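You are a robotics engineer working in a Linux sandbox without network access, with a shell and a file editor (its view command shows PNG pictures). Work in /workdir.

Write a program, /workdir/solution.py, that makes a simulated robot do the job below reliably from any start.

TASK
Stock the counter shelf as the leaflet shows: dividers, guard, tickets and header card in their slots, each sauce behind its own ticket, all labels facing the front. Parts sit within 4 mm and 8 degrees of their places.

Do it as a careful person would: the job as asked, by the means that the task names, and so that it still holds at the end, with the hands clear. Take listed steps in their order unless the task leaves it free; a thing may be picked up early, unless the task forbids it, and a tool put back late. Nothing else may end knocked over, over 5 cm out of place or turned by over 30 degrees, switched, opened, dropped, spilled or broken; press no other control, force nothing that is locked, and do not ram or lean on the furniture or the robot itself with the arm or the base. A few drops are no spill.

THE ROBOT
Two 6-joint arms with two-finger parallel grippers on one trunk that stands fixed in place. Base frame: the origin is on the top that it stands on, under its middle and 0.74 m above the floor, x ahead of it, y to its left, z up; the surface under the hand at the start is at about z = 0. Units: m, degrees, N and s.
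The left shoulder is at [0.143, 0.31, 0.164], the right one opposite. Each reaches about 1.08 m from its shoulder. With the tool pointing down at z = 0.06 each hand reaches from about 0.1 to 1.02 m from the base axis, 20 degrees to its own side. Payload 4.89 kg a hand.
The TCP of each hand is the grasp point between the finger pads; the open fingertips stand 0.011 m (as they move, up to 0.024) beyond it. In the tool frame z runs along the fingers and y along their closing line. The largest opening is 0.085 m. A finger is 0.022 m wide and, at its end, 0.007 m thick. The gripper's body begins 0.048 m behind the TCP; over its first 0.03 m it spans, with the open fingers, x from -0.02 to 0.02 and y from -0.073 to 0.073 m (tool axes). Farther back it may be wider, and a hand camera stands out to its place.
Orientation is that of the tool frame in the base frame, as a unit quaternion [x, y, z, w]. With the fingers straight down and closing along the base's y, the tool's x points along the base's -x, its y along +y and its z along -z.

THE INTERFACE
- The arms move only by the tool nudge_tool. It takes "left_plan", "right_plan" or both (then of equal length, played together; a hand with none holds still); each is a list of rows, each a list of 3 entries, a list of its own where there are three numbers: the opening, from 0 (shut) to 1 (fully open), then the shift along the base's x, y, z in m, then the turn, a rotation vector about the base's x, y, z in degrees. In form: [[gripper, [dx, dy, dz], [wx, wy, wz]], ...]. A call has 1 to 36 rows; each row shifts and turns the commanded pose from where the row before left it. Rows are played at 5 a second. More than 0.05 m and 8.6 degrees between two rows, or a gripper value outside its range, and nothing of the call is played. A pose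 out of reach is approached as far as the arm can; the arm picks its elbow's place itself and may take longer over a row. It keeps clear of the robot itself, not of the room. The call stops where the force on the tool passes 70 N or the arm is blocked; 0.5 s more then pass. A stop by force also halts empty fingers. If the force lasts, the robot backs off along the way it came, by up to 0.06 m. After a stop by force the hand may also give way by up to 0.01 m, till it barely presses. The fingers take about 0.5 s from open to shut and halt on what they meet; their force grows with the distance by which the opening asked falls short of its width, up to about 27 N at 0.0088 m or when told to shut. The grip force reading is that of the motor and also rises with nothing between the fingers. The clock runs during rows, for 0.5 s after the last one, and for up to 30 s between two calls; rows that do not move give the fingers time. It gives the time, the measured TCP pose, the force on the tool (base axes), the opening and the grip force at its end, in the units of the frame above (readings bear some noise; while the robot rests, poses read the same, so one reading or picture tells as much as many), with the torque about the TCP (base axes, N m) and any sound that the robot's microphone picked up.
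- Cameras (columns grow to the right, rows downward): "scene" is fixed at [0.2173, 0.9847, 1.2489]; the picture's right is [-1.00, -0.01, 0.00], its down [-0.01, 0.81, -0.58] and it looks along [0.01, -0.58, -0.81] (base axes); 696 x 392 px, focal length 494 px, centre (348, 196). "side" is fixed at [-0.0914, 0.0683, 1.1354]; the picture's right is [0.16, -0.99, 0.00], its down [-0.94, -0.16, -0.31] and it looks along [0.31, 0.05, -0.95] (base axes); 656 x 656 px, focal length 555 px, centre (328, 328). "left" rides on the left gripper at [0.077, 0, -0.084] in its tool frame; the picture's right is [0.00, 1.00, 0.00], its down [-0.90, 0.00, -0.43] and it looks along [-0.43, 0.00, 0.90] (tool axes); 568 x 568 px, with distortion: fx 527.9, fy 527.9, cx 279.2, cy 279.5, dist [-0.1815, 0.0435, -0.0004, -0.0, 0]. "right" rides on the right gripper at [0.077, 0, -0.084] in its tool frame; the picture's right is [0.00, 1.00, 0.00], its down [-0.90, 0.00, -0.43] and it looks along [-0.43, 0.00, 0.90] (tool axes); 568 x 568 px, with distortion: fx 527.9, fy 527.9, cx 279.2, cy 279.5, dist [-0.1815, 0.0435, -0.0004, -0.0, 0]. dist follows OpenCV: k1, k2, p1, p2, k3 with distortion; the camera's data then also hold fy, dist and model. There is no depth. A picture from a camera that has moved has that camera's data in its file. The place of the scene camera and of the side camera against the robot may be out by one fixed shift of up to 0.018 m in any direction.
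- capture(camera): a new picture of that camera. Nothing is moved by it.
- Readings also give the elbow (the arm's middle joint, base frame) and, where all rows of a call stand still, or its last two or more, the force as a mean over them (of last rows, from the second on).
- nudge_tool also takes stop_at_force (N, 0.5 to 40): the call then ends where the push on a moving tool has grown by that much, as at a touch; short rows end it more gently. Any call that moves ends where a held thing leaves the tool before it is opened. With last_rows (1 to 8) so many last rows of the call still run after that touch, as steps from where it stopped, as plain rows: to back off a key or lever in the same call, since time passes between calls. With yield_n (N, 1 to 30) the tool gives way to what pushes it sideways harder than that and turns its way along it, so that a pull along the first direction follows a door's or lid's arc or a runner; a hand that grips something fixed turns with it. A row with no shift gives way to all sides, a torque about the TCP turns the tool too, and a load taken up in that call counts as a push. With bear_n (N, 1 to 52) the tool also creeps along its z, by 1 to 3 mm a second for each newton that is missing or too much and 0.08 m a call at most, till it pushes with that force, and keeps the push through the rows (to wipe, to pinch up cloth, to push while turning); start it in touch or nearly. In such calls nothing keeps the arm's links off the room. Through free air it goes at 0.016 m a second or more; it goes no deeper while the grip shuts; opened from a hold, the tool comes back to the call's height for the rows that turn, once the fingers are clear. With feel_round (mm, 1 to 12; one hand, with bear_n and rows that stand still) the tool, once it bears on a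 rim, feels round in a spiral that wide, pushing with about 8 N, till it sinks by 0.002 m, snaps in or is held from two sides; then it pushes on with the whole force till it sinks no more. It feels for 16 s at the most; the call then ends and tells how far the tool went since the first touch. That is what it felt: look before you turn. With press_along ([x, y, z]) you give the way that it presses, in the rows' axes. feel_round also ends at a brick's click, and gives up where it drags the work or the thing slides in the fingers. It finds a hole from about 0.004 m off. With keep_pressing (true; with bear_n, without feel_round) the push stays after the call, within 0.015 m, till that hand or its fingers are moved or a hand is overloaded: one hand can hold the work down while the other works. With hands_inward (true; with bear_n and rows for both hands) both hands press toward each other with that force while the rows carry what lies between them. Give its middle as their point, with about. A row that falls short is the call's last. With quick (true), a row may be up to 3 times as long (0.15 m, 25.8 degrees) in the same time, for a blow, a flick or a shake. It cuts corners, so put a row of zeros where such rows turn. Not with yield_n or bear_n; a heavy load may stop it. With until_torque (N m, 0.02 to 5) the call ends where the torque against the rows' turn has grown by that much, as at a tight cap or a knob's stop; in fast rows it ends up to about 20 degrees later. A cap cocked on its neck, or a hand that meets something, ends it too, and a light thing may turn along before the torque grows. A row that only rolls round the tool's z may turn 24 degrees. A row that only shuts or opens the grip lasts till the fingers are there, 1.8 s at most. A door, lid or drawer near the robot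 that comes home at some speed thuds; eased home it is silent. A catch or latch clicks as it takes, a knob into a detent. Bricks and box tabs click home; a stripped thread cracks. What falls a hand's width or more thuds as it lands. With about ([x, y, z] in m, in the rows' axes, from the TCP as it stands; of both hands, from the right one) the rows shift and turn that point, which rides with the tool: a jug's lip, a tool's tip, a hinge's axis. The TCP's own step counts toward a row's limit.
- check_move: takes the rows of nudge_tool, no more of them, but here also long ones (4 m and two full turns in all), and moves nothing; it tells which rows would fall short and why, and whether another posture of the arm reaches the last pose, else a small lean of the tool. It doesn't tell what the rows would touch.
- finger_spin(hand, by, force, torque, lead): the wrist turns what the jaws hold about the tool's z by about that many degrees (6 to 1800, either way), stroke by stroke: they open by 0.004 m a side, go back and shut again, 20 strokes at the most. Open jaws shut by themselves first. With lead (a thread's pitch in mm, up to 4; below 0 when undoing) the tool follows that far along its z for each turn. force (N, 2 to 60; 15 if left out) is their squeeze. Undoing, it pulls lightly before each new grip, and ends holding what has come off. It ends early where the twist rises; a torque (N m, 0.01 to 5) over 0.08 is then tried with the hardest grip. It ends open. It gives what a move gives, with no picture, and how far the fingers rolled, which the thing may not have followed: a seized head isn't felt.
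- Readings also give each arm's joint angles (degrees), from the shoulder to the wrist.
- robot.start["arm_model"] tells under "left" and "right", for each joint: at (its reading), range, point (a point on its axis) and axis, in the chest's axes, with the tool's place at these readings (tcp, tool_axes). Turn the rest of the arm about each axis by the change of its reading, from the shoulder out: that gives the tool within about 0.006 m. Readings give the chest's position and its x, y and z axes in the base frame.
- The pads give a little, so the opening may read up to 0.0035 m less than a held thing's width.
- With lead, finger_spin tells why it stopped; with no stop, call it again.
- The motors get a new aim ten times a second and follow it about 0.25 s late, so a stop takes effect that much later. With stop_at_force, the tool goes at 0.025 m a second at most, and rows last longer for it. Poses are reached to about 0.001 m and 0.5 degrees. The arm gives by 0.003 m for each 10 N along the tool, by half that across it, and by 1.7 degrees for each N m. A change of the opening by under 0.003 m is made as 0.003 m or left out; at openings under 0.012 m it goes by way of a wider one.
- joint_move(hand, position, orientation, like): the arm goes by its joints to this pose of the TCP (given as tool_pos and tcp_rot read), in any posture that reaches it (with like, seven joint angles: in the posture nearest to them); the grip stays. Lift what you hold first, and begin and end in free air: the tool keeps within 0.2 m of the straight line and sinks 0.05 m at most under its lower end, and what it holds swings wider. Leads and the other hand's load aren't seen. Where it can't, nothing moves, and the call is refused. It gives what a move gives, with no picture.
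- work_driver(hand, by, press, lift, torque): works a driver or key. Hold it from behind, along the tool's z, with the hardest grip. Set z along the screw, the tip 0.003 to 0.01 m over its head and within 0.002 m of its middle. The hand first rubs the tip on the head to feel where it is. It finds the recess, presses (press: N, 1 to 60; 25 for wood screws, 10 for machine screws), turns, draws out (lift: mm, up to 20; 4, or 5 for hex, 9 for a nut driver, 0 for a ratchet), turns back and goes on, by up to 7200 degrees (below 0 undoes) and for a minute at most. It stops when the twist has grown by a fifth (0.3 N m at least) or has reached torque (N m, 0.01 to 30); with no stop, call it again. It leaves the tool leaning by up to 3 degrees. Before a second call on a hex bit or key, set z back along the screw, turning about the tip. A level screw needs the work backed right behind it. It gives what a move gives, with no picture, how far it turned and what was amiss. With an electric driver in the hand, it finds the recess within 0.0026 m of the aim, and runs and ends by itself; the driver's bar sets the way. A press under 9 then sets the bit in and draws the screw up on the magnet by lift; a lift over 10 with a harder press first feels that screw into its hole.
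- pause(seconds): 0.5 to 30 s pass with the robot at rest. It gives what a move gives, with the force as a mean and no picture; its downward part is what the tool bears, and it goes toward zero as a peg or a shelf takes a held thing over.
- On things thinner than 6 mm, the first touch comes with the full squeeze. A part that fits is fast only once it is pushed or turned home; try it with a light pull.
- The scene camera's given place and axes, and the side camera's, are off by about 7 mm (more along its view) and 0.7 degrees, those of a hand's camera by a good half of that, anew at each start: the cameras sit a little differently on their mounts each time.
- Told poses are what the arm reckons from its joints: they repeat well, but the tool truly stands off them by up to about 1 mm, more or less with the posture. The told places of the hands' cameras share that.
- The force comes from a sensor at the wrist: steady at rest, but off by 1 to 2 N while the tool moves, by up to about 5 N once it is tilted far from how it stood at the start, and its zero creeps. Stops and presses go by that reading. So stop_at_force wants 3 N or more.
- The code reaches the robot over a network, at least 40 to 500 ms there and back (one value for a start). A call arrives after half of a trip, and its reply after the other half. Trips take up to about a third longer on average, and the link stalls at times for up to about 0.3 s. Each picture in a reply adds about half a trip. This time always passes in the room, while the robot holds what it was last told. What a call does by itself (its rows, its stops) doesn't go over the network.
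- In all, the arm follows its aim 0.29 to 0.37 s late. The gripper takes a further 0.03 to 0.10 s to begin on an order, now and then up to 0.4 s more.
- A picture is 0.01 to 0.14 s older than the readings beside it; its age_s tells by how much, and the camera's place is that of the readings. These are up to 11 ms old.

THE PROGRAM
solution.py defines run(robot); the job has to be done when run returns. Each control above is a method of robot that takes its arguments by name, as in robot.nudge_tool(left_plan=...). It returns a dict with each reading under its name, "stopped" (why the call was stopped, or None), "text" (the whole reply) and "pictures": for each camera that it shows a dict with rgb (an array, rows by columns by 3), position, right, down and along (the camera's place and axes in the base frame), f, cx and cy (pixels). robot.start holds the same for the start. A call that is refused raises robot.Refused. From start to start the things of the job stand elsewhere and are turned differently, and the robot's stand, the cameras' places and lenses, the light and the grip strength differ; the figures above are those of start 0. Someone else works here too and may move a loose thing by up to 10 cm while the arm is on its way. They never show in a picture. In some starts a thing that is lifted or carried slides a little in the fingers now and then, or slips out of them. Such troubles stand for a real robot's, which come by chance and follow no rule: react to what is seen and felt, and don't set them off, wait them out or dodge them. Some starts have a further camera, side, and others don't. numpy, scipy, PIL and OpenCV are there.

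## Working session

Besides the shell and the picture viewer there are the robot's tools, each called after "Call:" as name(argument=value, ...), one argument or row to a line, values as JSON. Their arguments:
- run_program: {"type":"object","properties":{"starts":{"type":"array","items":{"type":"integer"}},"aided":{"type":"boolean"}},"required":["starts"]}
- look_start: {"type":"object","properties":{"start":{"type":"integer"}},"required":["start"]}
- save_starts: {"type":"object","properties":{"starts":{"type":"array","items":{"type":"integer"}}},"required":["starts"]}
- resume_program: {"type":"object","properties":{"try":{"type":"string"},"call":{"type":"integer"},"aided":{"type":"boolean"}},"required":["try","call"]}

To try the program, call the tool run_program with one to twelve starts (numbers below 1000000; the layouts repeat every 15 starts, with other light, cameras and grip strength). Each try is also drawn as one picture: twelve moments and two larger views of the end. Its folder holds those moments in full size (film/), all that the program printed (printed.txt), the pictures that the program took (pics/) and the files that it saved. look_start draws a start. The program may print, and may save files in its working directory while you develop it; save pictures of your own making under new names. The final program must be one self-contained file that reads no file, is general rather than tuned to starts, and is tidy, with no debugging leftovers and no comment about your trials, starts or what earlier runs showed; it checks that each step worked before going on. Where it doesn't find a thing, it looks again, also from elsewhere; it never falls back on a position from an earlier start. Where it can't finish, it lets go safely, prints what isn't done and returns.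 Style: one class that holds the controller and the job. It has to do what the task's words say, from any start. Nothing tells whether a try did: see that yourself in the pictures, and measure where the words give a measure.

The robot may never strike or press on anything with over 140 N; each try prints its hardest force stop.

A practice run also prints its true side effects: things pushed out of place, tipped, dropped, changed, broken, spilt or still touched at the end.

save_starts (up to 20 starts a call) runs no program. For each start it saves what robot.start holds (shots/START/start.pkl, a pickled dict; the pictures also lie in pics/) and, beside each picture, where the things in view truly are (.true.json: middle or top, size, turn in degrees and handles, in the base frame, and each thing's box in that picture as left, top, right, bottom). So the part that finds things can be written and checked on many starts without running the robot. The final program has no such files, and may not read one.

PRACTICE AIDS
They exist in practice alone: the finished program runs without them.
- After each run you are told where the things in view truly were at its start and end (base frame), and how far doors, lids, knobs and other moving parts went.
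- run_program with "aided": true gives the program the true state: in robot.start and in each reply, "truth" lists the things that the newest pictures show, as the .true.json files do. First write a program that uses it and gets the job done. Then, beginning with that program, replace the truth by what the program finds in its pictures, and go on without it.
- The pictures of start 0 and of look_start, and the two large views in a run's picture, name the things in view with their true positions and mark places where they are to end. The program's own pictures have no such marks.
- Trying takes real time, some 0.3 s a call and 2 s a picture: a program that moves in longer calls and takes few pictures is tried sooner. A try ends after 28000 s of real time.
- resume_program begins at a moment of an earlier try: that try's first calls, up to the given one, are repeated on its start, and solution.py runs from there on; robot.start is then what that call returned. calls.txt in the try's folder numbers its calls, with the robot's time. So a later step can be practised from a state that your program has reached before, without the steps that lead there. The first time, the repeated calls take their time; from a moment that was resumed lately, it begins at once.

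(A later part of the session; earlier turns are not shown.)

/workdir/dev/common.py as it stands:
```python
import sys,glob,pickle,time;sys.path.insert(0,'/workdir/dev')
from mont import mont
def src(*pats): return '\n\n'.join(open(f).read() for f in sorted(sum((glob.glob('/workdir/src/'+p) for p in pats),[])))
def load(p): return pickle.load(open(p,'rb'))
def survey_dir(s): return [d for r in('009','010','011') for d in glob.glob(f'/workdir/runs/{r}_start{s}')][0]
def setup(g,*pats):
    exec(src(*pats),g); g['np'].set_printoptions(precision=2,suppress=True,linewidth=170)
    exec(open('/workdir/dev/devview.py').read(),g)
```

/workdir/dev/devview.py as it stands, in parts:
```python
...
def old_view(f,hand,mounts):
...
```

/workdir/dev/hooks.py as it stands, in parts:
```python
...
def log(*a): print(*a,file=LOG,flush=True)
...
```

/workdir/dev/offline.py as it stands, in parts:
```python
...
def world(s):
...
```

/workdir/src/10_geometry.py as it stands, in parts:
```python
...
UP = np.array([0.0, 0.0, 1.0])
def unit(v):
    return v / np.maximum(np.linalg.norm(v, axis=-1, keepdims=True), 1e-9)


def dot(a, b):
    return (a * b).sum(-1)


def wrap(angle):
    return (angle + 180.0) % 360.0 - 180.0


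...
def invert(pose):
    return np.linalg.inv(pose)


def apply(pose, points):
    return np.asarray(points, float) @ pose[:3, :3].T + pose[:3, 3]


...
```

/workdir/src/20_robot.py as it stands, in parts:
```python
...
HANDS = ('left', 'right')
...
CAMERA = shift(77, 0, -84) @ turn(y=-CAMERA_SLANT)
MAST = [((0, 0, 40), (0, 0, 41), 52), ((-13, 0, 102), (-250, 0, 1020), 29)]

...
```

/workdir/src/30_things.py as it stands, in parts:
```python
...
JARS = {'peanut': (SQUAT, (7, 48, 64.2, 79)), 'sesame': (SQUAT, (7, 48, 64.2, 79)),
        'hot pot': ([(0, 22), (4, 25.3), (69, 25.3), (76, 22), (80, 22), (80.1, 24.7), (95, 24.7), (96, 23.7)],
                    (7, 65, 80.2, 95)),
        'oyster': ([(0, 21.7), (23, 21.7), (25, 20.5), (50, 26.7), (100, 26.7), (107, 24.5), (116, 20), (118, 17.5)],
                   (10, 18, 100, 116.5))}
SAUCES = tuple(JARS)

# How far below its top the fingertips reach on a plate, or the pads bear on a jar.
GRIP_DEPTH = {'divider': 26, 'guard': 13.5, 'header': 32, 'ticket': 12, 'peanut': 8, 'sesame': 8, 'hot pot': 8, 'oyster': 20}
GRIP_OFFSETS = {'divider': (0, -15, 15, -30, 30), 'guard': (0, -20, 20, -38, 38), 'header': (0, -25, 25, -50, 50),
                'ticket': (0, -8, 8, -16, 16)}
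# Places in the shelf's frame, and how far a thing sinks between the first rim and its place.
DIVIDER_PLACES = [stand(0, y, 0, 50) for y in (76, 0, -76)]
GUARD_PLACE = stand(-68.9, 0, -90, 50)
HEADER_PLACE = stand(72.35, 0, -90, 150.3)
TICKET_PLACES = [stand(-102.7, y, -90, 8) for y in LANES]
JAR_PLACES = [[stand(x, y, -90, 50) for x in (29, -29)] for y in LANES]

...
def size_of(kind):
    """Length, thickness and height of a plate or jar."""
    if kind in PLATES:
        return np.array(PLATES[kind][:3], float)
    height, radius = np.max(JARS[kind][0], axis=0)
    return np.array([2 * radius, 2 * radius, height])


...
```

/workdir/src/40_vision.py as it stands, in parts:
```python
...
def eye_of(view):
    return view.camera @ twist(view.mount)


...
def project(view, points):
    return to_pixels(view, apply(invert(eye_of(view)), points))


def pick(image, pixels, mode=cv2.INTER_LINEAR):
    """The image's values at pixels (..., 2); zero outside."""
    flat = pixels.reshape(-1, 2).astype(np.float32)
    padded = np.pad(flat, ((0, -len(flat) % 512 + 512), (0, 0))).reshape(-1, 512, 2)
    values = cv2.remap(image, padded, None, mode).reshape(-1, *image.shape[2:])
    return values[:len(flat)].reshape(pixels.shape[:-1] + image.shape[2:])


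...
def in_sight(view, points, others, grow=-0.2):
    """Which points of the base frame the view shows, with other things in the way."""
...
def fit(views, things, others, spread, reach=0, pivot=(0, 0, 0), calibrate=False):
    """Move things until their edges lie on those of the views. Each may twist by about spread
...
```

View /tmp/m.png

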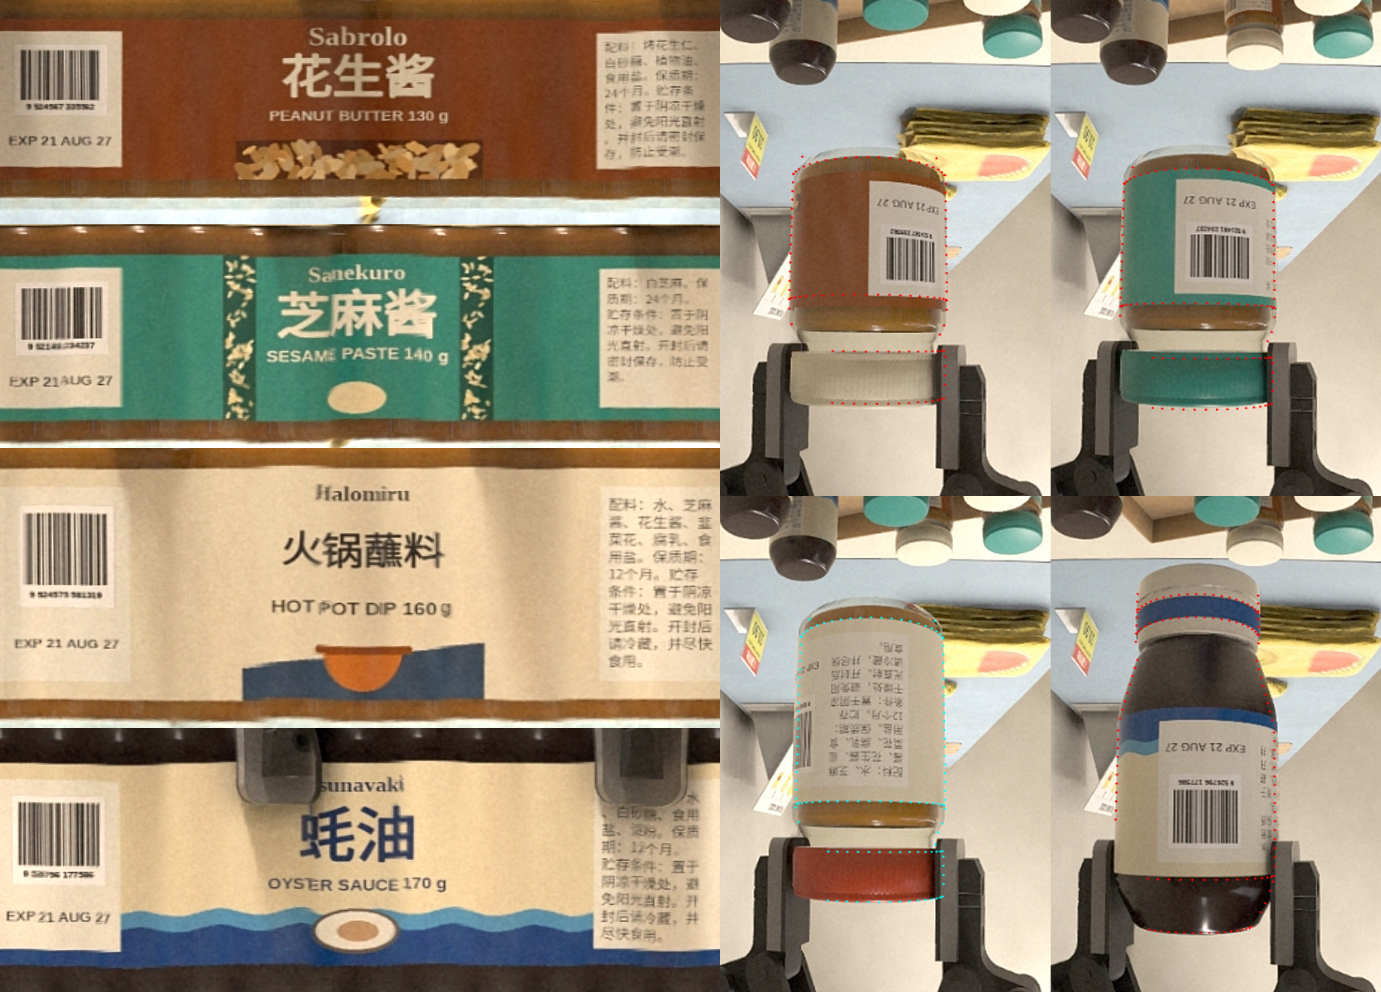

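```bash
cd /workdir; python3 - <<'E'
p='/workdir/src/20_robot.py';s=open(p).read()
s=s.replace("((-13, 0, 102), (-250, 0, 1020), 29)]","((-13, 0, 102), (-250, 0, 1020), 32), ((-112, -10, 850), (-100, 20, 1140), 38)]")
open(p,'w').write(s)
p='/workdir/src/30_things.py';s=open(p).read()
s=s.replace('''SAUCES = tuple(JARS)
''','''SAUCES = tuple(JARS)
# Labels as patches, one over the other: from and to which angle off the front, foot, top, lightness.
LABELS = {'peanut': [(0, 360, 7, 48, 75), (119, 241, 10, 45, 195), (123, 176, 12, 43, 165), (189, 230, 27, 40, 110),
                     (-25, 25, 41, 46, 105), (-38, 38, 28, 40, 135), (-44, 44, 22, 25, 115), (-60, 60, 7, 17, 115)],
          'sesame': [(0, 360, 7, 48, 105), (119, 241, 10, 45, 195), (123, 176, 21, 43, 165), (189, 230, 27, 40, 110),
                     (-40, 40, 28, 40, 155), (-46, 46, 21, 25, 135), (-14, 14, 9, 16, 175),
                     (52, 67, 7, 48, 88), (-67, -52, 7, 48, 88)],
          'hot pot': [(0, 360, 7, 65, 200), (123, 177, 15, 57, 165), (191, 233, 35, 54, 115), (-24, 24, 56, 61, 165),
                      (-40, 40, 40, 49, 130), (-45, 45, 28, 32, 160), (-60, 60, 7, 18, 70), (-19, 19, 11, 20, 125)],
          'oyster': [(0, 360, 49, 99, 195), (-118, 118, 49, 60, 65), (123, 176, 55, 93, 165), (189, 227, 73, 90, 115),
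                     (-24, 24, 91, 96, 160), (-29, 29, 76, 88, 110), (-45, 45, 67, 71, 155), (-18, 18, 53, 62, 170)]}
''')
open(p,'w').write(s)
E
cat > src/45_labels.py <<'E'
# ---------------------------------------------------------------- reading labels

TURNS = np.arange(0, 360, 2.0)


def ring_blur(sigma):
    weights = np.exp(-0.5 * (wrap(TURNS[:, None] - TURNS) / sigma) ** 2)
    return (weights / weights.sum(0)).astype(np.float32)


@lru_cache(maxsize=None)
def label_sketch(kind):
    """Heights on a label, and its lightness (logarithm) by turn of the jar, height and angle."""
    heights = np.arange(LABELS[kind][0][2] + 2, LABELS[kind][0][3] - 1.5, 1.5)
    sketch = np.zeros((len(heights), len(TURNS)), np.float32)
    for begin, end, foot, top, lightness in LABELS[kind]:
        sketch[np.ix_((heights > foot) & (heights < top), (TURNS - begin) % 360 <= end - begin)] = lightness
    sketch = np.log(cv2.GaussianBlur(sketch @ ring_blur(2.5), (1, 0), 0.01, sigmaY=1.0) + 20)
    return heights, np.array([np.roll(sketch, k, 1) for k in range(len(TURNS))])


def label_scores(view, jar, others):
    """How much speaks, in a view, for each further turn of a jar about its axis."""
    heights, sketches = label_sketch(jar.kind)
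    out = np.c_[np.sin(np.radians(TURNS)), -np.cos(np.radians(TURNS)), 0 * TURNS]
    points = apply(jar.pose, size_of(jar.kind)[0] / 2 * out + heights[:, None, None] * UP)
    way = apply(invert(jar.pose), eye_of(view)[:3, 3]) - apply(invert(jar.pose), points)
    weight = np.clip(4 * (dot(unit(way), out) - 0.12), 0, 1) * np.clip(3 * dot(unit(way[..., :2]), out[:, :2]) - 0.6, 0, 1)
    weight[weight > 0] *= in_sight(view, points[weight > 0], [o for o in others if o is not jar], 1.0)
    weight = (weight * np.minimum(350 / np.linalg.norm(way, axis=-1), 1.3) ** 2).astype(np.float32)

    def mean(values, sigma):
        return (values * weight) @ ring_blur(sigma) / (weight @ ring_blur(sigma) + 1e-6)

    seen = np.log(mean(200 * pick(view.smooth, project(view, points)) @ np.float32([0.3, 0.59, 0.11]) / view.white, 2.5) + 12)
    seen, drawn = np.clip(seen - mean(seen, 22), -0.7, 0.7), 0.8 * (sketches - mean(sketches, 22))
    return (weight * (2 * seen - drawn) * drawn).sum((1, 2))


def best_turn(scores):
    """The turn that most speaks for, and its lead over any turn well apart from it."""
    best = scores.argmax()
    left, middle, right = scores[np.arange(best - 1, best + 2) % len(scores)]
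    angle = TURNS[best] + (right - left) / max(2 * middle - left - right, 1e-6)
    return wrap(angle), middle - scores[np.abs(wrap(TURNS - angle)) > 25].max()
E
cat > /tmp/e.py <<'E'
import sys;A=sys.argv[1:];sys.argv=sys.argv[:1]
exec(open('/workdir/dev/offline.py').read())
for s in map(int,A):
    S,job=world(s);M={h:np.zeros(6) for h in HANDS};V=[old_view(f,'left' if f[-6]=='l' else 'right',M) for f in sorted(glob.glob(survey_dir(s)+'/s??.pkl'))]
    fit(V,[S.shelf],[],[4,4,.3,0,0,1],12,calibrate=True);J=job[9:];fit(V,J,S.things,[4,4,0,0,0,0],8);t0=time.time()
    print(s,' '.join('%s %.0f(%.0f)'%(j.kind[:3],*best_turn(sum(label_scores(v,j,S.things) for v in V))) for j in J if j is not J[1]),round(time.time()-t0,1),flush=True)
E
(python3 /tmp/e.py 0 1 2 3 4 5 6 7 > /tmp/c1.txt 2>&1 &  python3 /tmp/e.py 8 9 10 11 12 13 14 > /tmp/c2.txt 2>&1; wait); cat /tmp/c1.txt /tmp/c2.txt
```

```text
0 oys 5(1) hot -2(2) hot -52(0) ses -1(1) ses -0(1) pea 150(0) pea 170(0) 3.2
1 oys 134(1) hot -1(2) hot -1(2) ses -1(1) ses -3(0) pea 2(0) pea -2(1) 8.2
2 oys 2(1) hot -1(3) hot -1(1) ses -2(0) ses 59(0) pea 156(0) pea -6(0) 2.8
3 oys 1(0) hot 1(2) hot -1(1) ses 47(0) ses -2(1) pea 2(1) pea 0(1) 4.0
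4 oys -1(7) hot -1(3) hot -2(3) ses -1(3) ses 2(3) pea -156(1) pea -2(4) 25.5
5 oys 38(0) hot -122(0) hot 0(1) ses -2(0) ses 10(0) pea -5(0) pea -129(0) 3.8
6 oys 164(1) hot -0(3) hot -1(4) ses -12(1) ses 45(0) pea 177(0) pea 110(1) 2.6
7 oys -1(0) hot -0(3) hot 1(2) ses -3(1) ses 3(0) pea -5(0) pea -131(0) 2.1
8 oys -67(0) hot -0(1) hot 1(2) ses -5(1) ses 166(0) pea 162(1) pea 103(0) 3.4
9 oys 173(0) hot 1(2) hot -0(5) ses -4(0) ses 159(0) pea -23(0) pea 100(0) 6.7
10 oys -2(0) hot 76(0) hot 0(0) ses -1(1) ses 0(0) pea -160(0) pea 3(0) 3.6
11 oys -1(0) hot 1(1) hot 0(1) ses -3(1) ses 49(0) pea 160(0) pea 155(0) 5.0
12 oys 1(0) hot -2(2) hot -68(0) ses -3(1) ses 1(0) pea 155(1) pea 119(0) 26.6
13 oys 152(1) hot 0(0) hot -162(0) ses -5(1) ses 135(0) pea 0(0) pea 112(0) 2.9
14 oys 1(0) hot 1(3) hot -45(0) ses -4(0) ses 1(1) pea 159(0) pea 156(2) 7.5
```

```bash
cd /workdir; wc -l src/* dev/*.py; cat src/00_head.py src/10_geometry.py src/20_robot.py
```

```text
    9 src/00_head.py
   92 src/10_geometry.py
  141 src/20_robot.py
  263 src/30_things.py
  247 src/40_vision.py
   45 src/45_labels.py
   35 src/60_class.py
  112 src/62_plan.py
   63 src/63_move.py
   57 src/64_look.py
   54 src/65_survey.py
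   34 dev/base.py
    7 dev/build.py
    8 dev/common.py
   26 dev/devview.py
   32 dev/fitcol.py
   53 dev/fitcol2.py
  109 dev/fitmodel.py
   14 dev/geo.py
   22 dev/hooks.py
   29 dev/kin.py
   14 dev/mont.py
   38 dev/offline.py
   19 dev/ortho.py
   26 dev/plane.py
    6 dev/show.py
   23 dev/x1.py
   44 dev/x2.py
 1622 total
"""Stock the counter shelf: dividers, guard, header card, price tickets and eight sauces."""
import base64
from functools import lru_cache
from itertools import product
from types import SimpleNamespace

import cv2
import numpy as np
from scipy.spatial.transform import Rotation
# ---------------------------------------------------------------- geometry (mm, degrees)

UP = np.array([0.0, 0.0, 1.0])


def unit(v):
    return v / np.maximum(np.linalg.norm(v, axis=-1, keepdims=True), 1e-9)


def dot(a, b):
    return (a * b).sum(-1)


def wrap(angle):
    return (angle + 180.0) % 360.0 - 180.0


def shift(x=0.0, y=0.0, z=0.0):
    pose = np.eye(4)
    pose[:3, 3] = x, y, z
    return pose


def turn(x=0.0, y=0.0, z=0.0):
    pose = np.eye(4)
    pose[:3, :3] = Rotation.from_rotvec([x, y, z], degrees=True).as_matrix()
    return pose


def stand(x, y, yaw, z=0.0):
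    return shift(x, y, z) @ turn(z=yaw)


def twist(v):
    return shift(*v[:3]) @ turn(*v[3:])


def untwist(pose):
    return np.r_[pose[:3, 3], Rotation.from_matrix(pose[:3, :3]).as_rotvec(degrees=True)]


def invert(pose):
    return np.linalg.inv(pose)


def apply(pose, points):
    return np.asarray(points, float) @ pose[:3, :3].T + pose[:3, 3]


def yaw_of(pose):
    return np.degrees(np.arctan2(pose[1, 0] - pose[0, 1], pose[0, 0] + pose[1, 1]))


def tilt_of(pose):
    return np.degrees(np.arccos(np.clip(pose[2, 2], -1, 1)))


def step_between(a, b):
    """Shift and rotation vector, both in base axes, that lead from pose a to pose b."""
    return b[:3, 3] - a[:3, 3], Rotation.from_matrix(b[:3, :3] @ a[:3, :3].T).as_rotvec(degrees=True)


def line(a, b, step=5.0, angle=3.0):
    """Poses along the straight way from a (left out) to b."""
    move, spin = step_between(a, b)
    count = int(max(np.linalg.norm(move) / step, np.linalg.norm(spin) / angle)) + 1
    share = np.arange(1, count + 1)[:, None] / count
    poses = np.tile(np.eye(4), (count, 1, 1))
    poses[:, :3, :3] = Rotation.from_rotvec(share * spin, degrees=True).as_matrix() @ a[:3, :3]
    poses[:, :3, 3] = a[:3, 3] + share * move
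    return poses


def box(x0, x1, y0, y1, z0, z1):
    return np.sort(np.array([[x0, y0, z0], [x1, y1, z1]], float), axis=0)


def box_distance(points, boxes):
    """Signed distance of points (..., 3) from the nearest of some boxes (n, 2, 3)."""
    over = np.abs(points[..., None, :] - boxes.mean(1)) - (boxes[:, 1] - boxes[:, 0]) / 2
    outside = np.maximum(over, 0)
    return (np.sqrt(dot(outside, outside)) + np.minimum(over.max(-1), 0)).min(-1)


def segment_distance(points, a, b):
    way = b - a
    off = points - a
    off = off - np.clip(dot(off, way) / np.maximum(dot(way, way), 1e-9), 0, 1)[..., None] * way
    return np.sqrt(dot(off, off))


DOWN = turn(y=180)
# ---------------------------------------------------------------- the robot's build

HANDS = ('left', 'right')
OTHER = {'left': 'right', 'right': 'left'}
SIDE = {'left': -1.0, 'right': 1.0}
SHOULDER = {'left': np.array([60.0, 420.0, 164.0]), 'right': np.array([60.0, -420.0, 164.0])}
UPPER_ARM, FOREARM, OFFSET, WRIST, TOOL = 425.0, 392.0, 134.0, 100.0, 242.0
JOINT_LOW = np.array([-166.0, -90.0, 14.0, -55.0, 20.0, -171.0])
JOINT_HIGH = np.array([166.0, 105.0, 157.5, 250.0, 160.0, 171.0])
HIGH = np.array([-12.0, 72.0])
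PARKED = np.array([100.0, -15.0, 40.0, 25.0, 90.0, 0.0])
FULL_OPENING = 85.2
CAMERA_SLANT = 25.4
CAMERA = shift(77, 0, -84) @ turn(y=-CAMERA_SLANT)
MAST = [((0, 0, 40), (0, 0, 41), 52), ((-13, 0, 102), (-250, 0, 1020), 32), ((-112, -10, 850), (-100, 20, 1140), 38)]


def joints_for(hand, poses):
    """Joint angles (..., 6) for tool poses; not a number where the arm does not reach."""
    side, along = SIDE[hand], poses[..., :3, 2]
    wrist = poses[..., :3, 3] - TOOL * along - SHOULDER[hand]
    with np.errstate(invalid='ignore', divide='ignore'):
        skew = np.arcsin(OFFSET / np.hypot(wrist[..., 0], wrist[..., 1]))
        heading = np.arctan2(wrist[..., 1], wrist[..., 0]) - side * skew
        out = np.stack([np.cos(heading), np.sin(heading), 0 * heading], -1)
        across = side * np.cross(UP, out)
        link = unit(side * np.cross(along, across))
        end = wrist - WRIST * link
        reach, rise = dot(end, out), end[..., 2]
        elbow = np.arccos((reach ** 2 + rise ** 2 - UPPER_ARM ** 2 - FOREARM ** 2) / (2 * UPPER_ARM * FOREARM))
        lean = np.arctan2(reach, rise) - np.arctan2(FOREARM * np.sin(elbow), UPPER_ARM + FOREARM * np.cos(elbow))
        pitch = lean + elbow + np.arctan2(link[..., 2], dot(link, out))
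        sway = np.arccos(np.clip(dot(along, across), -1, 1))
        roll = side * np.arctan2(dot(poses[..., :3, 1], link), -dot(poses[..., :3, 0], link))
    angles = np.degrees(np.stack([side * heading, lean, elbow, pitch, sway, roll], -1))
    angles[..., 0] = wrap(angles[..., 0])
    return angles


def skeleton(hand, joints):
    """Elbow, wrist, the arm's sideways direction and the tool pose for joint angles (..., 6)."""
    side = SIDE[hand]
    heading, lean, elbow, pitch, sway, roll = np.moveaxis(np.radians(joints), -1, 0)[..., None]
    out = np.concatenate([np.cos(heading), side * np.sin(heading), 0 * heading], -1)
    across = side * np.cross(UP, out)
    upper, fore, link = (np.sin(a) * out + np.cos(a) * UP
                         for a in (lean, lean + elbow, lean + elbow - pitch + np.pi / 2))
    along = np.cos(sway) * across + np.sin(sway) * side * np.cross(across, link)
    ahead = -np.cos(roll) * link - side * np.sin(roll) * np.cross(along, link)
    middle = SHOULDER[hand] + UPPER_ARM * upper
    wrist = middle + FOREARM * fore
    poses = np.zeros(out.shape[:-1] + (4, 4))
    poses[..., :3, :] = np.stack([ahead, np.cross(along, ahead), along,
                                  wrist + OFFSET * across + WRIST * link + TOOL * along], -1)
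    poses[..., 3, 3] = 1
    return middle, wrist, across, poses


def arm_capsules(hand, joints):
    """Ends and radius of foot, shoulder, upper arm, forearm, wrist links and gripper body."""
    middle, wrist, across, poses = skeleton(hand, joints)
    shoulder = SHOULDER[hand] + 0 * middle
    tip, along = poses[..., :3, 3], poses[..., :3, 2]
    return [(shoulder - 130 * UP, shoulder - 129 * UP, 101),
            (shoulder, shoulder + 31 * across, 81),
            (shoulder + 136 * across, shoulder + 137 * across, 87),
            (shoulder + 138 * across, middle + 130 * across, 62),
            (middle, wrist, 68),
            (wrist, wrist + OFFSET * across, 56),
            (wrist + OFFSET * across, tip - TOOL * along, 49),
            (tip - TOOL * along, tip - 136 * along, 39)]


def tip_depth(opening):
    """How far the fingertips stand beyond the tool's point."""
    return np.sqrt(57.5 ** 2 - (opening / 2 - 5.7) ** 2) - 33.0


@lru_cache(maxsize=None)
def hand_spheres(opening):
    """Spheres (x, y, z, radius) in the tool frame that stand for fingers, palm and camera."""
    half, tip, share = opening / 2, tip_depth(opening), opening / FULL_OPENING
    knuckle = np.array([half + 25, tip - 51])
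    crank = np.array([57 + 5 * share, -65 - 23 * share])
    finger = [(half + 3.5, tip - 3.5, 3.5, 8)] + [(half + 6.5, tip - back, 6.5, 5.5) for back in (12, 22, 33)]
    finger += [(half + 8, tip - 45, 7, 12), (half + 17, tip - 47, 6, 7)]
    finger += [(*(knuckle + t * (crank - knuckle)), 6.5, 8) for t in (0, 0.33, 0.67, 1)]
    spheres = [(sx * x, sy * y, z, r) for y, z, r, x in finger for sx in (-1, 1) for sy in (-1, 1)]
    spheres += [(0, y, -72, 22) for y in (-12, 12)] + [(0, y, -88, 22) for y in (-24, 24)]
    spheres += [(x, y, -112, 14) for x, y in ((24, 0), (17, 19), (17, -19), (-17, 19), (-17, -19))]
    spheres += [(-44, y, z, 13) for y in (-7, 7) for z in (-94, -113)]
    spheres += [(80, 0, -100, 19), (54, 0, -114, 9)]
    return np.array(spheres, float)


def arm_spheres(hand, joints):
    """Spheres (..., 33, 4) along an arm: 4 for its base, 17 for the long links, then the wrist."""
    spheres = [np.concatenate([a + share * (b - a), np.full(a.shape[:-1] + (1,), radius)], -1)
               for (a, b, radius), count in zip(arm_capsules(hand, joints), (1, 2, 1, 9, 8, 4, 3, 5))
               for share in np.linspace(0, 1, count)]
    return np.stack(spheres, -2)


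def carry(poses, spheres):
    """Spheres of the tool frame, for each of some tool poses, in the base frame."""
    centres = spheres[:, :3] @ np.swapaxes(poses[..., :3, :3], -1, -2) + poses[..., None, :3, 3]
    return np.concatenate([centres, np.broadcast_to(spheres[:, 3:], centres.shape[:-1] + (1,))], -1)


def raised(joints, share):
    """The posture that lies this share of the way up to the high one, with the tool turned the same."""
    lean, elbow = share * (HIGH - joints[1:3])
    return joints + [0, lean, elbow, lean + elbow, 0, 0]


def joint_line(a, b, step=2.5):
    return np.linspace(a, b, int(np.abs(b - a).max() / step) + 2)[1:]


def gaze(target, yaw, slant, distance):
    """The tool pose whose camera looks at a point along a yaw, so far off the vertical."""
    eye = shift(*target) @ turn(z=yaw) @ turn(y=-slant) @ DOWN @ shift(z=-distance)
    return eye @ invert(CAMERA)


def paced(hand, joints):
    """Tool poses, one a row, along a way of postures; the pace eases at each of its bends."""
    joints = joints[np.r_[True, np.abs(np.diff(joints, axis=0)).max(1) > 1e-6]]
    steps, poses = np.diff(joints, axis=0), skeleton(hand, joints)[3]
    spins = np.einsum('nij,nij->n', poses[1:, :3, :3], poses[:-1, :3, :3])
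    effort = np.max([np.linalg.norm(np.diff(poses[:, :3, 3], axis=0), axis=1) / 38, np.abs(steps).max(1, initial=0) / 6,
                     np.degrees(np.arccos(np.clip((spins - 1) / 2, -1, 1))) / 7], 0)
    spent = np.r_[0, np.cumsum(effort)]
    bends = np.flatnonzero(dot(unit(steps[1:]), unit(steps[:-1])) < 0.9) + 1
    marks = spent[np.r_[0, bends, -1]]
    times = []
    for begin, end in zip(marks, marks[1:]):
        count = int(end - begin) + 4
        pace = np.minimum(np.minimum(np.arange(count), np.arange(count)[::-1]) * 0.4 + 0.2, 1)
        times.extend(begin + (end - begin) * np.cumsum(pace) / pace.sum())
    return skeleton(hand, np.transpose([np.interp(times, spent, column) for column in joints.T]))[3]
```

```bash
cd /workdir; cat src/30_things.py
```

```text
# ---------------------------------------------------------------- the things of the job
# Every thing has its origin in the middle of its foot. Plates, jars and the leaflet show their
# front toward their own -y; the shelf's x runs from its front to its back.

LANES = (114.0, 38.0, -38.0, -114.0)
SHELF = np.array(
    [box(-71.2, 66.3, -152, 152, 0, 50), box(-77.6, -71.2, -152, 152, 0, 60), box(66.3, 78.2, -156, 156, 0, 150.3),
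     box(-107.2, -77.6, -156, 156, 0, 8), box(-101.3, -97.3, -156, 156, 8, 28),
     box(66.3, 70.4, -105.6, 105.6, 150.3, 166), box(74.3, 78.2, -105.6, 105.6, 150.3, 166)]
    + [box(x, x + 7.5, max(y - 36, -152) if y > -100 else -152, y + 36 if y < 100 else 152, 50, 60)
       for x in (-66.6, 58.7) for y in LANES]
    + [box(-107.2, -101.3, max(y - 8.6, -156), min(y + 8.6, 156), 8, 28) for y in (-152, -76, 0, 76, 152)]
    + [part for s in (-1, 1) for part in (box(-77.6, 66.3, s * 152, s * 156, 0, 100.3),
                                          box(70.4, 74.3, s * 101.4, s * 105.6, 150.3, 166),
                                          box(-11, 11, s * 156, s * 178, 0, 3))])
HOLDERS = ([('divider', 45, y, 0, 40) for y in (99, 147, 195)] + [('guard', 0, 0, 0, 100), ('header', 0, 45, 0, 68)]
           + [('ticket', x, y, -90, 21) for y in (105, 183) for x in (-135, -73.5)])
RACK = np.array(
    [box(-153, 153, -22, 217, 0, 8)]
    + [box(x + s * 1.5, x + s * 5.5, y - half, y + half, 8, 18) if yaw else
       box(x - half, x + half, y + s * 2, y + s * 6, 8, 18) for _, x, y, yaw, half in HOLDERS for s in (-1, 1)])
TRAY = np.array([box(-122, 122, -122, 122, 0, 4)]
                + [part for s in (-1, 1) for part in (box(-122, 122, s * 119, s * 122, 4, 30),
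                                                      box(s * 119, s * 122, -119, 119, 4, 30))])
LEAFLET = np.array([box(-210, 210, 0, 3, 3, 300)])
LEAFLET_LEAN = turn(x=-30)
LEAFLET_DRAWINGS = [[(81, 99), (187, 99), (187, 35), (81, 35), (81, 99)],
                    [(-61, 34), (41, 19), (60, 38), (61, 92)], [(-41, 107), (-24, 127), (42, 116)],
                    [(-194, 176), (-92, 160), (-73, 184), (-74, 233), (-175, 247)]]
LEAFLET_LANES = [[(x, 0, z) for z in (62, 82)] for x in (95, 121.3, 147.7, 174)]
# Round the shelf, the arms keep out of the room behind the counter and off the tops beside it.
BEYOND = np.array([box(405, 2000, -2000, 2000, 0, 2000), box(-2000, 2000, 600, 2000, 0, 290),
                   box(-2000, 2000, -600, -2000, 0, 290)])
FIXTURES = {'shelf': SHELF, 'rack': RACK, 'tray': TRAY, 'leaflet': LEAFLET}
# What each is sought by: its parts, the turns to try, and the share of its edges that must match.
SOUGHT = {'shelf': ([('shelf', np.eye(4))], np.arange(-20, 21, 2), 0.6),
          'rack': ([('rack', np.eye(4))] + [(kind, stand(x, y, yaw, 8)) for kind, x, y, yaw, _ in HOLDERS],
                   np.arange(-44, 45, 2), 0.38),
          'tray': ([('tray', np.eye(4))], np.arange(-44, 45, 2), 0.33),
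          'leaflet': ([('leaflet', LEAFLET_LEAN)], np.arange(-120, -59, 2), 0.52)}

# Length, thickness, height and radius of the upper corners.
PLATES = {'divider': (131, 3, 48, 7), 'guard': (302, 3, 27, 7), 'header': (200, 3, 75, 0.1), 'ticket': (56, 1.6, 40, 0.1)}
# Outline as (height, radius) from the foot up, and the heights of the rings that show as edges.
SQUAT = [(0, 22), (4, 25.7), (54, 25.7), (61, 22.5), (64, 22.5), (64.1, 25), (79, 25), (80, 24)]
JARS = {'peanut': (SQUAT, (7, 48, 64.2, 79)), 'sesame': (SQUAT, (7, 48, 64.2, 79)),
        'hot pot': ([(0, 22), (4, 25.3), (69, 25.3), (76, 22), (80, 22), (80.1, 24.7), (95, 24.7), (96, 23.7)],
                    (7, 65, 80.2, 95)),
        'oyster': ([(0, 21.7), (23, 21.7), (25, 20.5), (50, 26.7), (100, 26.7), (107, 24.5), (116, 20), (118, 17.5)],
                   (10, 18, 100, 116.5))}
SAUCES = tuple(JARS)
# Labels as patches, one over the other: from and to which angle off the front, foot, top, lightness.
LABELS = {'peanut': [(0, 360, 7, 48, 75), (119, 241, 10, 45, 195), (123, 176, 12, 43, 165), (189, 230, 27, 40, 110),
                     (-25, 25, 41, 46, 105), (-38, 38, 28, 40, 135), (-44, 44, 22, 25, 115), (-60, 60, 7, 17, 115)],
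          'sesame': [(0, 360, 7, 48, 105), (119, 241, 10, 45, 195), (123, 176, 21, 43, 165), (189, 230, 27, 40, 110),
                     (-40, 40, 28, 40, 155), (-46, 46, 21, 25, 135), (-14, 14, 9, 16, 175),
                     (52, 67, 7, 48, 88), (-67, -52, 7, 48, 88)],
          'hot pot': [(0, 360, 7, 65, 200), (123, 177, 15, 57, 165), (191, 233, 35, 54, 115), (-24, 24, 56, 61, 165),
                      (-40, 40, 40, 49, 130), (-45, 45, 28, 32, 160), (-60, 60, 7, 18, 70), (-19, 19, 11, 20, 125)],
          'oyster': [(0, 360, 49, 99, 195), (-118, 118, 49, 60, 65), (123, 176, 55, 93, 165), (189, 227, 73, 90, 115),
                     (-24, 24, 91, 96, 160), (-29, 29, 76, 88, 110), (-45, 45, 67, 71, 155), (-18, 18, 53, 62, 170)]}

# How far below its top the fingertips reach on a plate, or the pads bear on a jar.
GRIP_DEPTH = {'divider': 26, 'guard': 13.5, 'header': 32, 'ticket': 12, 'peanut': 8, 'sesame': 8, 'hot pot': 8, 'oyster': 20}
GRIP_OFFSETS = {'divider': (0, -15, 15, -30, 30), 'guard': (0, -20, 20, -38, 38), 'header': (0, -25, 25, -50, 50),
                'ticket': (0, -8, 8, -16, 16)}
# Places in the shelf's frame, and how far a thing sinks between the first rim and its place.
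DIVIDER_PLACES = [stand(0, y, 0, 50) for y in (76, 0, -76)]
GUARD_PLACE = stand(-68.9, 0, -90, 50)
HEADER_PLACE = stand(72.35, 0, -90, 150.3)
TICKET_PLACES = [stand(-102.7, y, -90, 8) for y in LANES]
JAR_PLACES = [[stand(x, y, -90, 50) for x in (29, -29)] for y in LANES]


def crease_samples(boxes):
    """Points and directions along those edges of a set of boxes that are real creases."""
    points, ways = [], []
    for (low, high), axis, a, b in product(boxes, range(3), (0, 1), (0, 1)):
        count = int(np.clip((high - low)[axis] / 6, 2, 30))
        share = np.roll(np.c_[(np.arange(count) + 0.5) / count, np.full(count, a), np.full(count, b)], axis, 1)
        points.append(low + share * (high - low))
        ways.append(np.tile(np.eye(3)[axis], (count, 1)))
    points, ways = np.concatenate(points), np.concatenate(ways)
    filled = 0
    for a, b in product((-0.3, 0.3), repeat=2):
        probe = points + a * np.roll(ways, 1, 1) + b * np.roll(ways, 2, 1)
        filled = filled + ((box_distance(probe, boxes) < 0) | (probe[:, 2] < 0))
    crease = filled % 2 == 1
    points, first = np.unique(points[crease].round(2), axis=0, return_index=True)
    return points, ways[crease][first]


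def stroke_samples(strokes):
    """Points and directions along lines drawn on the plane y = 0."""
    points, ways = [], []
    for stroke in strokes:
        corners = np.insert(np.array(stroke, float), 1, 0, 1)
        for a, b in zip(corners, corners[1:]):
            inner = np.linspace(a, b, int(np.linalg.norm(b - a) / 4) + 3)[1:-1]
            points.append(inner)
            ways.append(np.tile(unit(b - a), (len(inner), 1)))
    return np.concatenate(points), np.concatenate(ways)


@lru_cache(maxsize=None)
def fixture_samples(kind):
    if kind == 'leaflet':
        return stroke_samples(LEAFLET_DRAWINGS + [[(-210, 3), (210, 3), (210, 300), (-210, 300), (-210, 3)]])
    return crease_samples(FIXTURES[kind])


@lru_cache(maxsize=None)
def plate_rim(kind):
    """Points round a plate's middle plane, and the outward directions there."""
    length, _, height, radius = PLATES[kind]
    corners = [(length / 2 - radius, height - radius, radius), (radius - length / 2, height - radius, radius),
               (0.1 - length / 2, 0.1, 0.1), (length / 2 - 0.1, 0.1, 0.1)]
    rim = []
    for quarter, (x, z, r) in enumerate(corners):
        for angle in np.radians(90 * quarter + np.linspace(0, 90, 7)):
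            out = np.array([np.cos(angle), 0, np.sin(angle)])
            rim.append(np.r_[np.array([x, 0, z]) + r * out, out, r > 1])
        x, z, r = corners[(quarter + 1) % 4]
        start, end = rim[-1][:3], np.array([x, 0, z]) + r * out
        count = int(np.clip(np.linalg.norm(end - start) / 2.5, 10, 24))
        rim += [np.r_[point, out, 1] for point in np.linspace(start, end, count + 2)[1:-1]]
    rim = np.array(rim)
    return rim[:, :3], rim[:, 3:6], rim[:, 6] > 0


def plate_samples(kind, eye):
    half = PLATES[kind][1] / 2
    rim, out, smooth = plate_rim(kind)
    along = np.cross([0, 1, 0], out)
    facing = dot(eye - rim, out) > 0
    points, ways = [], []
    for side in (-half, half):
        shown = smooth & (facing | (eye[1] * np.sign(side) > half))
        points.append(rim[shown] + [0, side, 0])
        ways.append(along[shown])
    for end in rim[facing != np.roll(facing, 1)]:
        points.append(end + np.outer([-0.4, -0.2, 0, 0.2, 0.4], [0, half, 0]))
        ways.append(np.tile([0.0, 1.0, 0.0], (5, 1)))
    return np.concatenate(points), np.concatenate(ways)


def jar_samples(kind, eye):
    outline, rings = JARS[kind]
    heights, radii = np.transpose(outline)
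    angle = np.radians(np.arange(0, 360, 7.5))
    out = np.c_[np.cos(angle), np.sin(angle), 0 * angle]
    points, ways = [], []
    for height in rings:
        ring = np.interp(height, heights, radii) * out + height * UP
        facing = dot(unit(eye - ring), out) > 0.1
        top = height == rings[-1] and eye[2] > height
        points.append(ring[facing | top])
        ways.append(np.cross(UP, out)[facing | top])
    for (z0, r0), (z1, r1) in zip(outline, outline[1:]):
        slope = (r1 - r0) / (z1 - z0)
        for z in np.arange(z0 + 2, z1 - 1, 3.0):
            radius = r0 + slope * (z - z0)
            cosine = (radius + slope * (eye[2] - z)) / max(np.hypot(*eye[:2]), 1e-6)
            if abs(cosine) < 0.9:
                angle = np.arctan2(eye[1], eye[0]) + np.array([-1, 1]) * np.arccos(cosine)
                side = np.c_[np.cos(angle), np.sin(angle), 0 * angle]
                points.append(radius * side + z * UP)
                ways.append(unit(slope * side + UP))
    return np.concatenate(points), np.concatenate(ways)


def edge_samples(kind, eye):
    """Points and directions of a thing's edges, as far as they face an eye given in its own frame."""
    if kind in PLATES:
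        return plate_samples(kind, eye)
    if kind in JARS:
        return jar_samples(kind, eye)
    points, ways = fixture_samples(kind)
    shown = ~hides(kind, points, eye)
    return points[shown], ways[shown]


def size_of(kind):
    """Length, thickness and height of a plate or jar."""
    if kind in PLATES:
        return np.array(PLATES[kind][:3], float)
    height, radius = np.max(JARS[kind][0], axis=0)
    return np.array([2 * radius, 2 * radius, height])


def boxes_of(kind):
    if kind in FIXTURES:
        return FIXTURES[kind]
    length, thickness, height = size_of(kind)
    return box(-length / 2, length / 2, -thickness / 2, thickness / 2, 0, height)[None]


@lru_cache(maxsize=None)
def bounds_of(kind):
    """Middle and radius of a ball round a thing."""
    low, high = boxes_of(kind).min((0, 1)), boxes_of(kind).max((0, 1))
    return (low + high) / 2, np.linalg.norm(high - low) / 2


def hides(kind, points, eye, grow=-0.2):
    """Which of the points the thing hides from the eye; all in the thing's frame."""
    way = eye - points
    way = np.where(np.abs(way) < 1e-9, 1e-9, way)
    boxes = boxes_of(kind)
    a = (boxes[:, 0] - grow - points[:, None]) / way[:, None]
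    b = (boxes[:, 1] + grow - points[:, None]) / way[:, None]
    enter, leave = np.maximum(np.minimum(a, b).max(2), 0), np.minimum(np.maximum(a, b).min(2), 1)
    if kind in JARS:
        flat, level = points[:, :2], way[:, :2]
        nearest = np.clip(-dot(flat, level) / dot(level, level), enter[:, 0], leave[:, 0])
        return (leave > enter)[:, 0] & (np.linalg.norm(flat + nearest[:, None] * level, axis=1) < boxes[0, 1, 0] + grow)
    return (leave > enter).any(1)


def distance_to(thing, points):
    """Signed distance of points in the base frame from a thing."""
    local = apply(invert(thing.pose), points)
    if thing.kind in JARS:
        local = np.stack([np.hypot(local[..., 0], local[..., 1]), 0 * local[..., 0], local[..., 2]], -1)
    return box_distance(local, boxes_of(thing.kind))


@lru_cache(maxsize=None)
def thing_spheres(kind):
    """Spheres that fill a jar, or that line a plate's rim."""
    length, thickness, height = size_of(kind)
    if kind in JARS:
        foot = [(21 * np.cos(a), 21 * np.sin(a), 4, 4) for a in np.arange(10) * np.pi / 5]
        return np.array(foot + [(0, 0, z, length / 2) for z in np.linspace(length / 2, height - length / 2, 4)])
    rim = [(x, 0, z) for x in np.linspace(-length / 2, length / 2, int(length / 14) + 1) for z in (0, height)]
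    rim += [(x, 0, z) for x in (-length / 2, length / 2) for z in np.linspace(0, height, 5)[1:-1]]
    return np.c_[rim, np.full(len(rim), thickness / 2)]


def grasps_of(kind):
    """Tool poses in a thing's frame that hold it well, and how much each is to be avoided."""
    length, width, height = size_of(kind)
    grasps, costs = [], []
    if kind in PLATES:
        for offset, tilt, flip in product(GRIP_OFFSETS[kind], range(-45, 46, 9), (0, 180)):
            tip = height - GRIP_DEPTH[kind] + 11 * abs(np.sin(np.radians(tilt)))
            grasps.append(shift(offset, 0, tip) @ turn(y=tilt) @ turn(z=flip) @ DOWN @ shift(z=-tip_depth(width)))
            costs.append(abs(tilt) / 5 + 25 * abs(offset) / length)
    else:
        for yaw, tilt in product(range(0, 360, 10), (-30, -20, -10, 0, 10, 20, 30, 45)):
            middle = shift(z=height - GRIP_DEPTH[kind])
            grasps.append(middle @ turn(z=yaw) @ turn(y=tilt) @ DOWN @ shift(z=11 - tip_depth(width)))
            costs.append(abs(tilt) / 5)
    return np.array(grasps), np.array(costs)


def opening_for(kind):
    """The opening with which the fingers go round a thing."""
    return 14 if kind in PLATES else round(size_of(kind)[1]) + 12


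def new_thing(kind, pose):
    return SimpleNamespace(kind=kind, pose=pose, name=kind, place=None, done=False)
```

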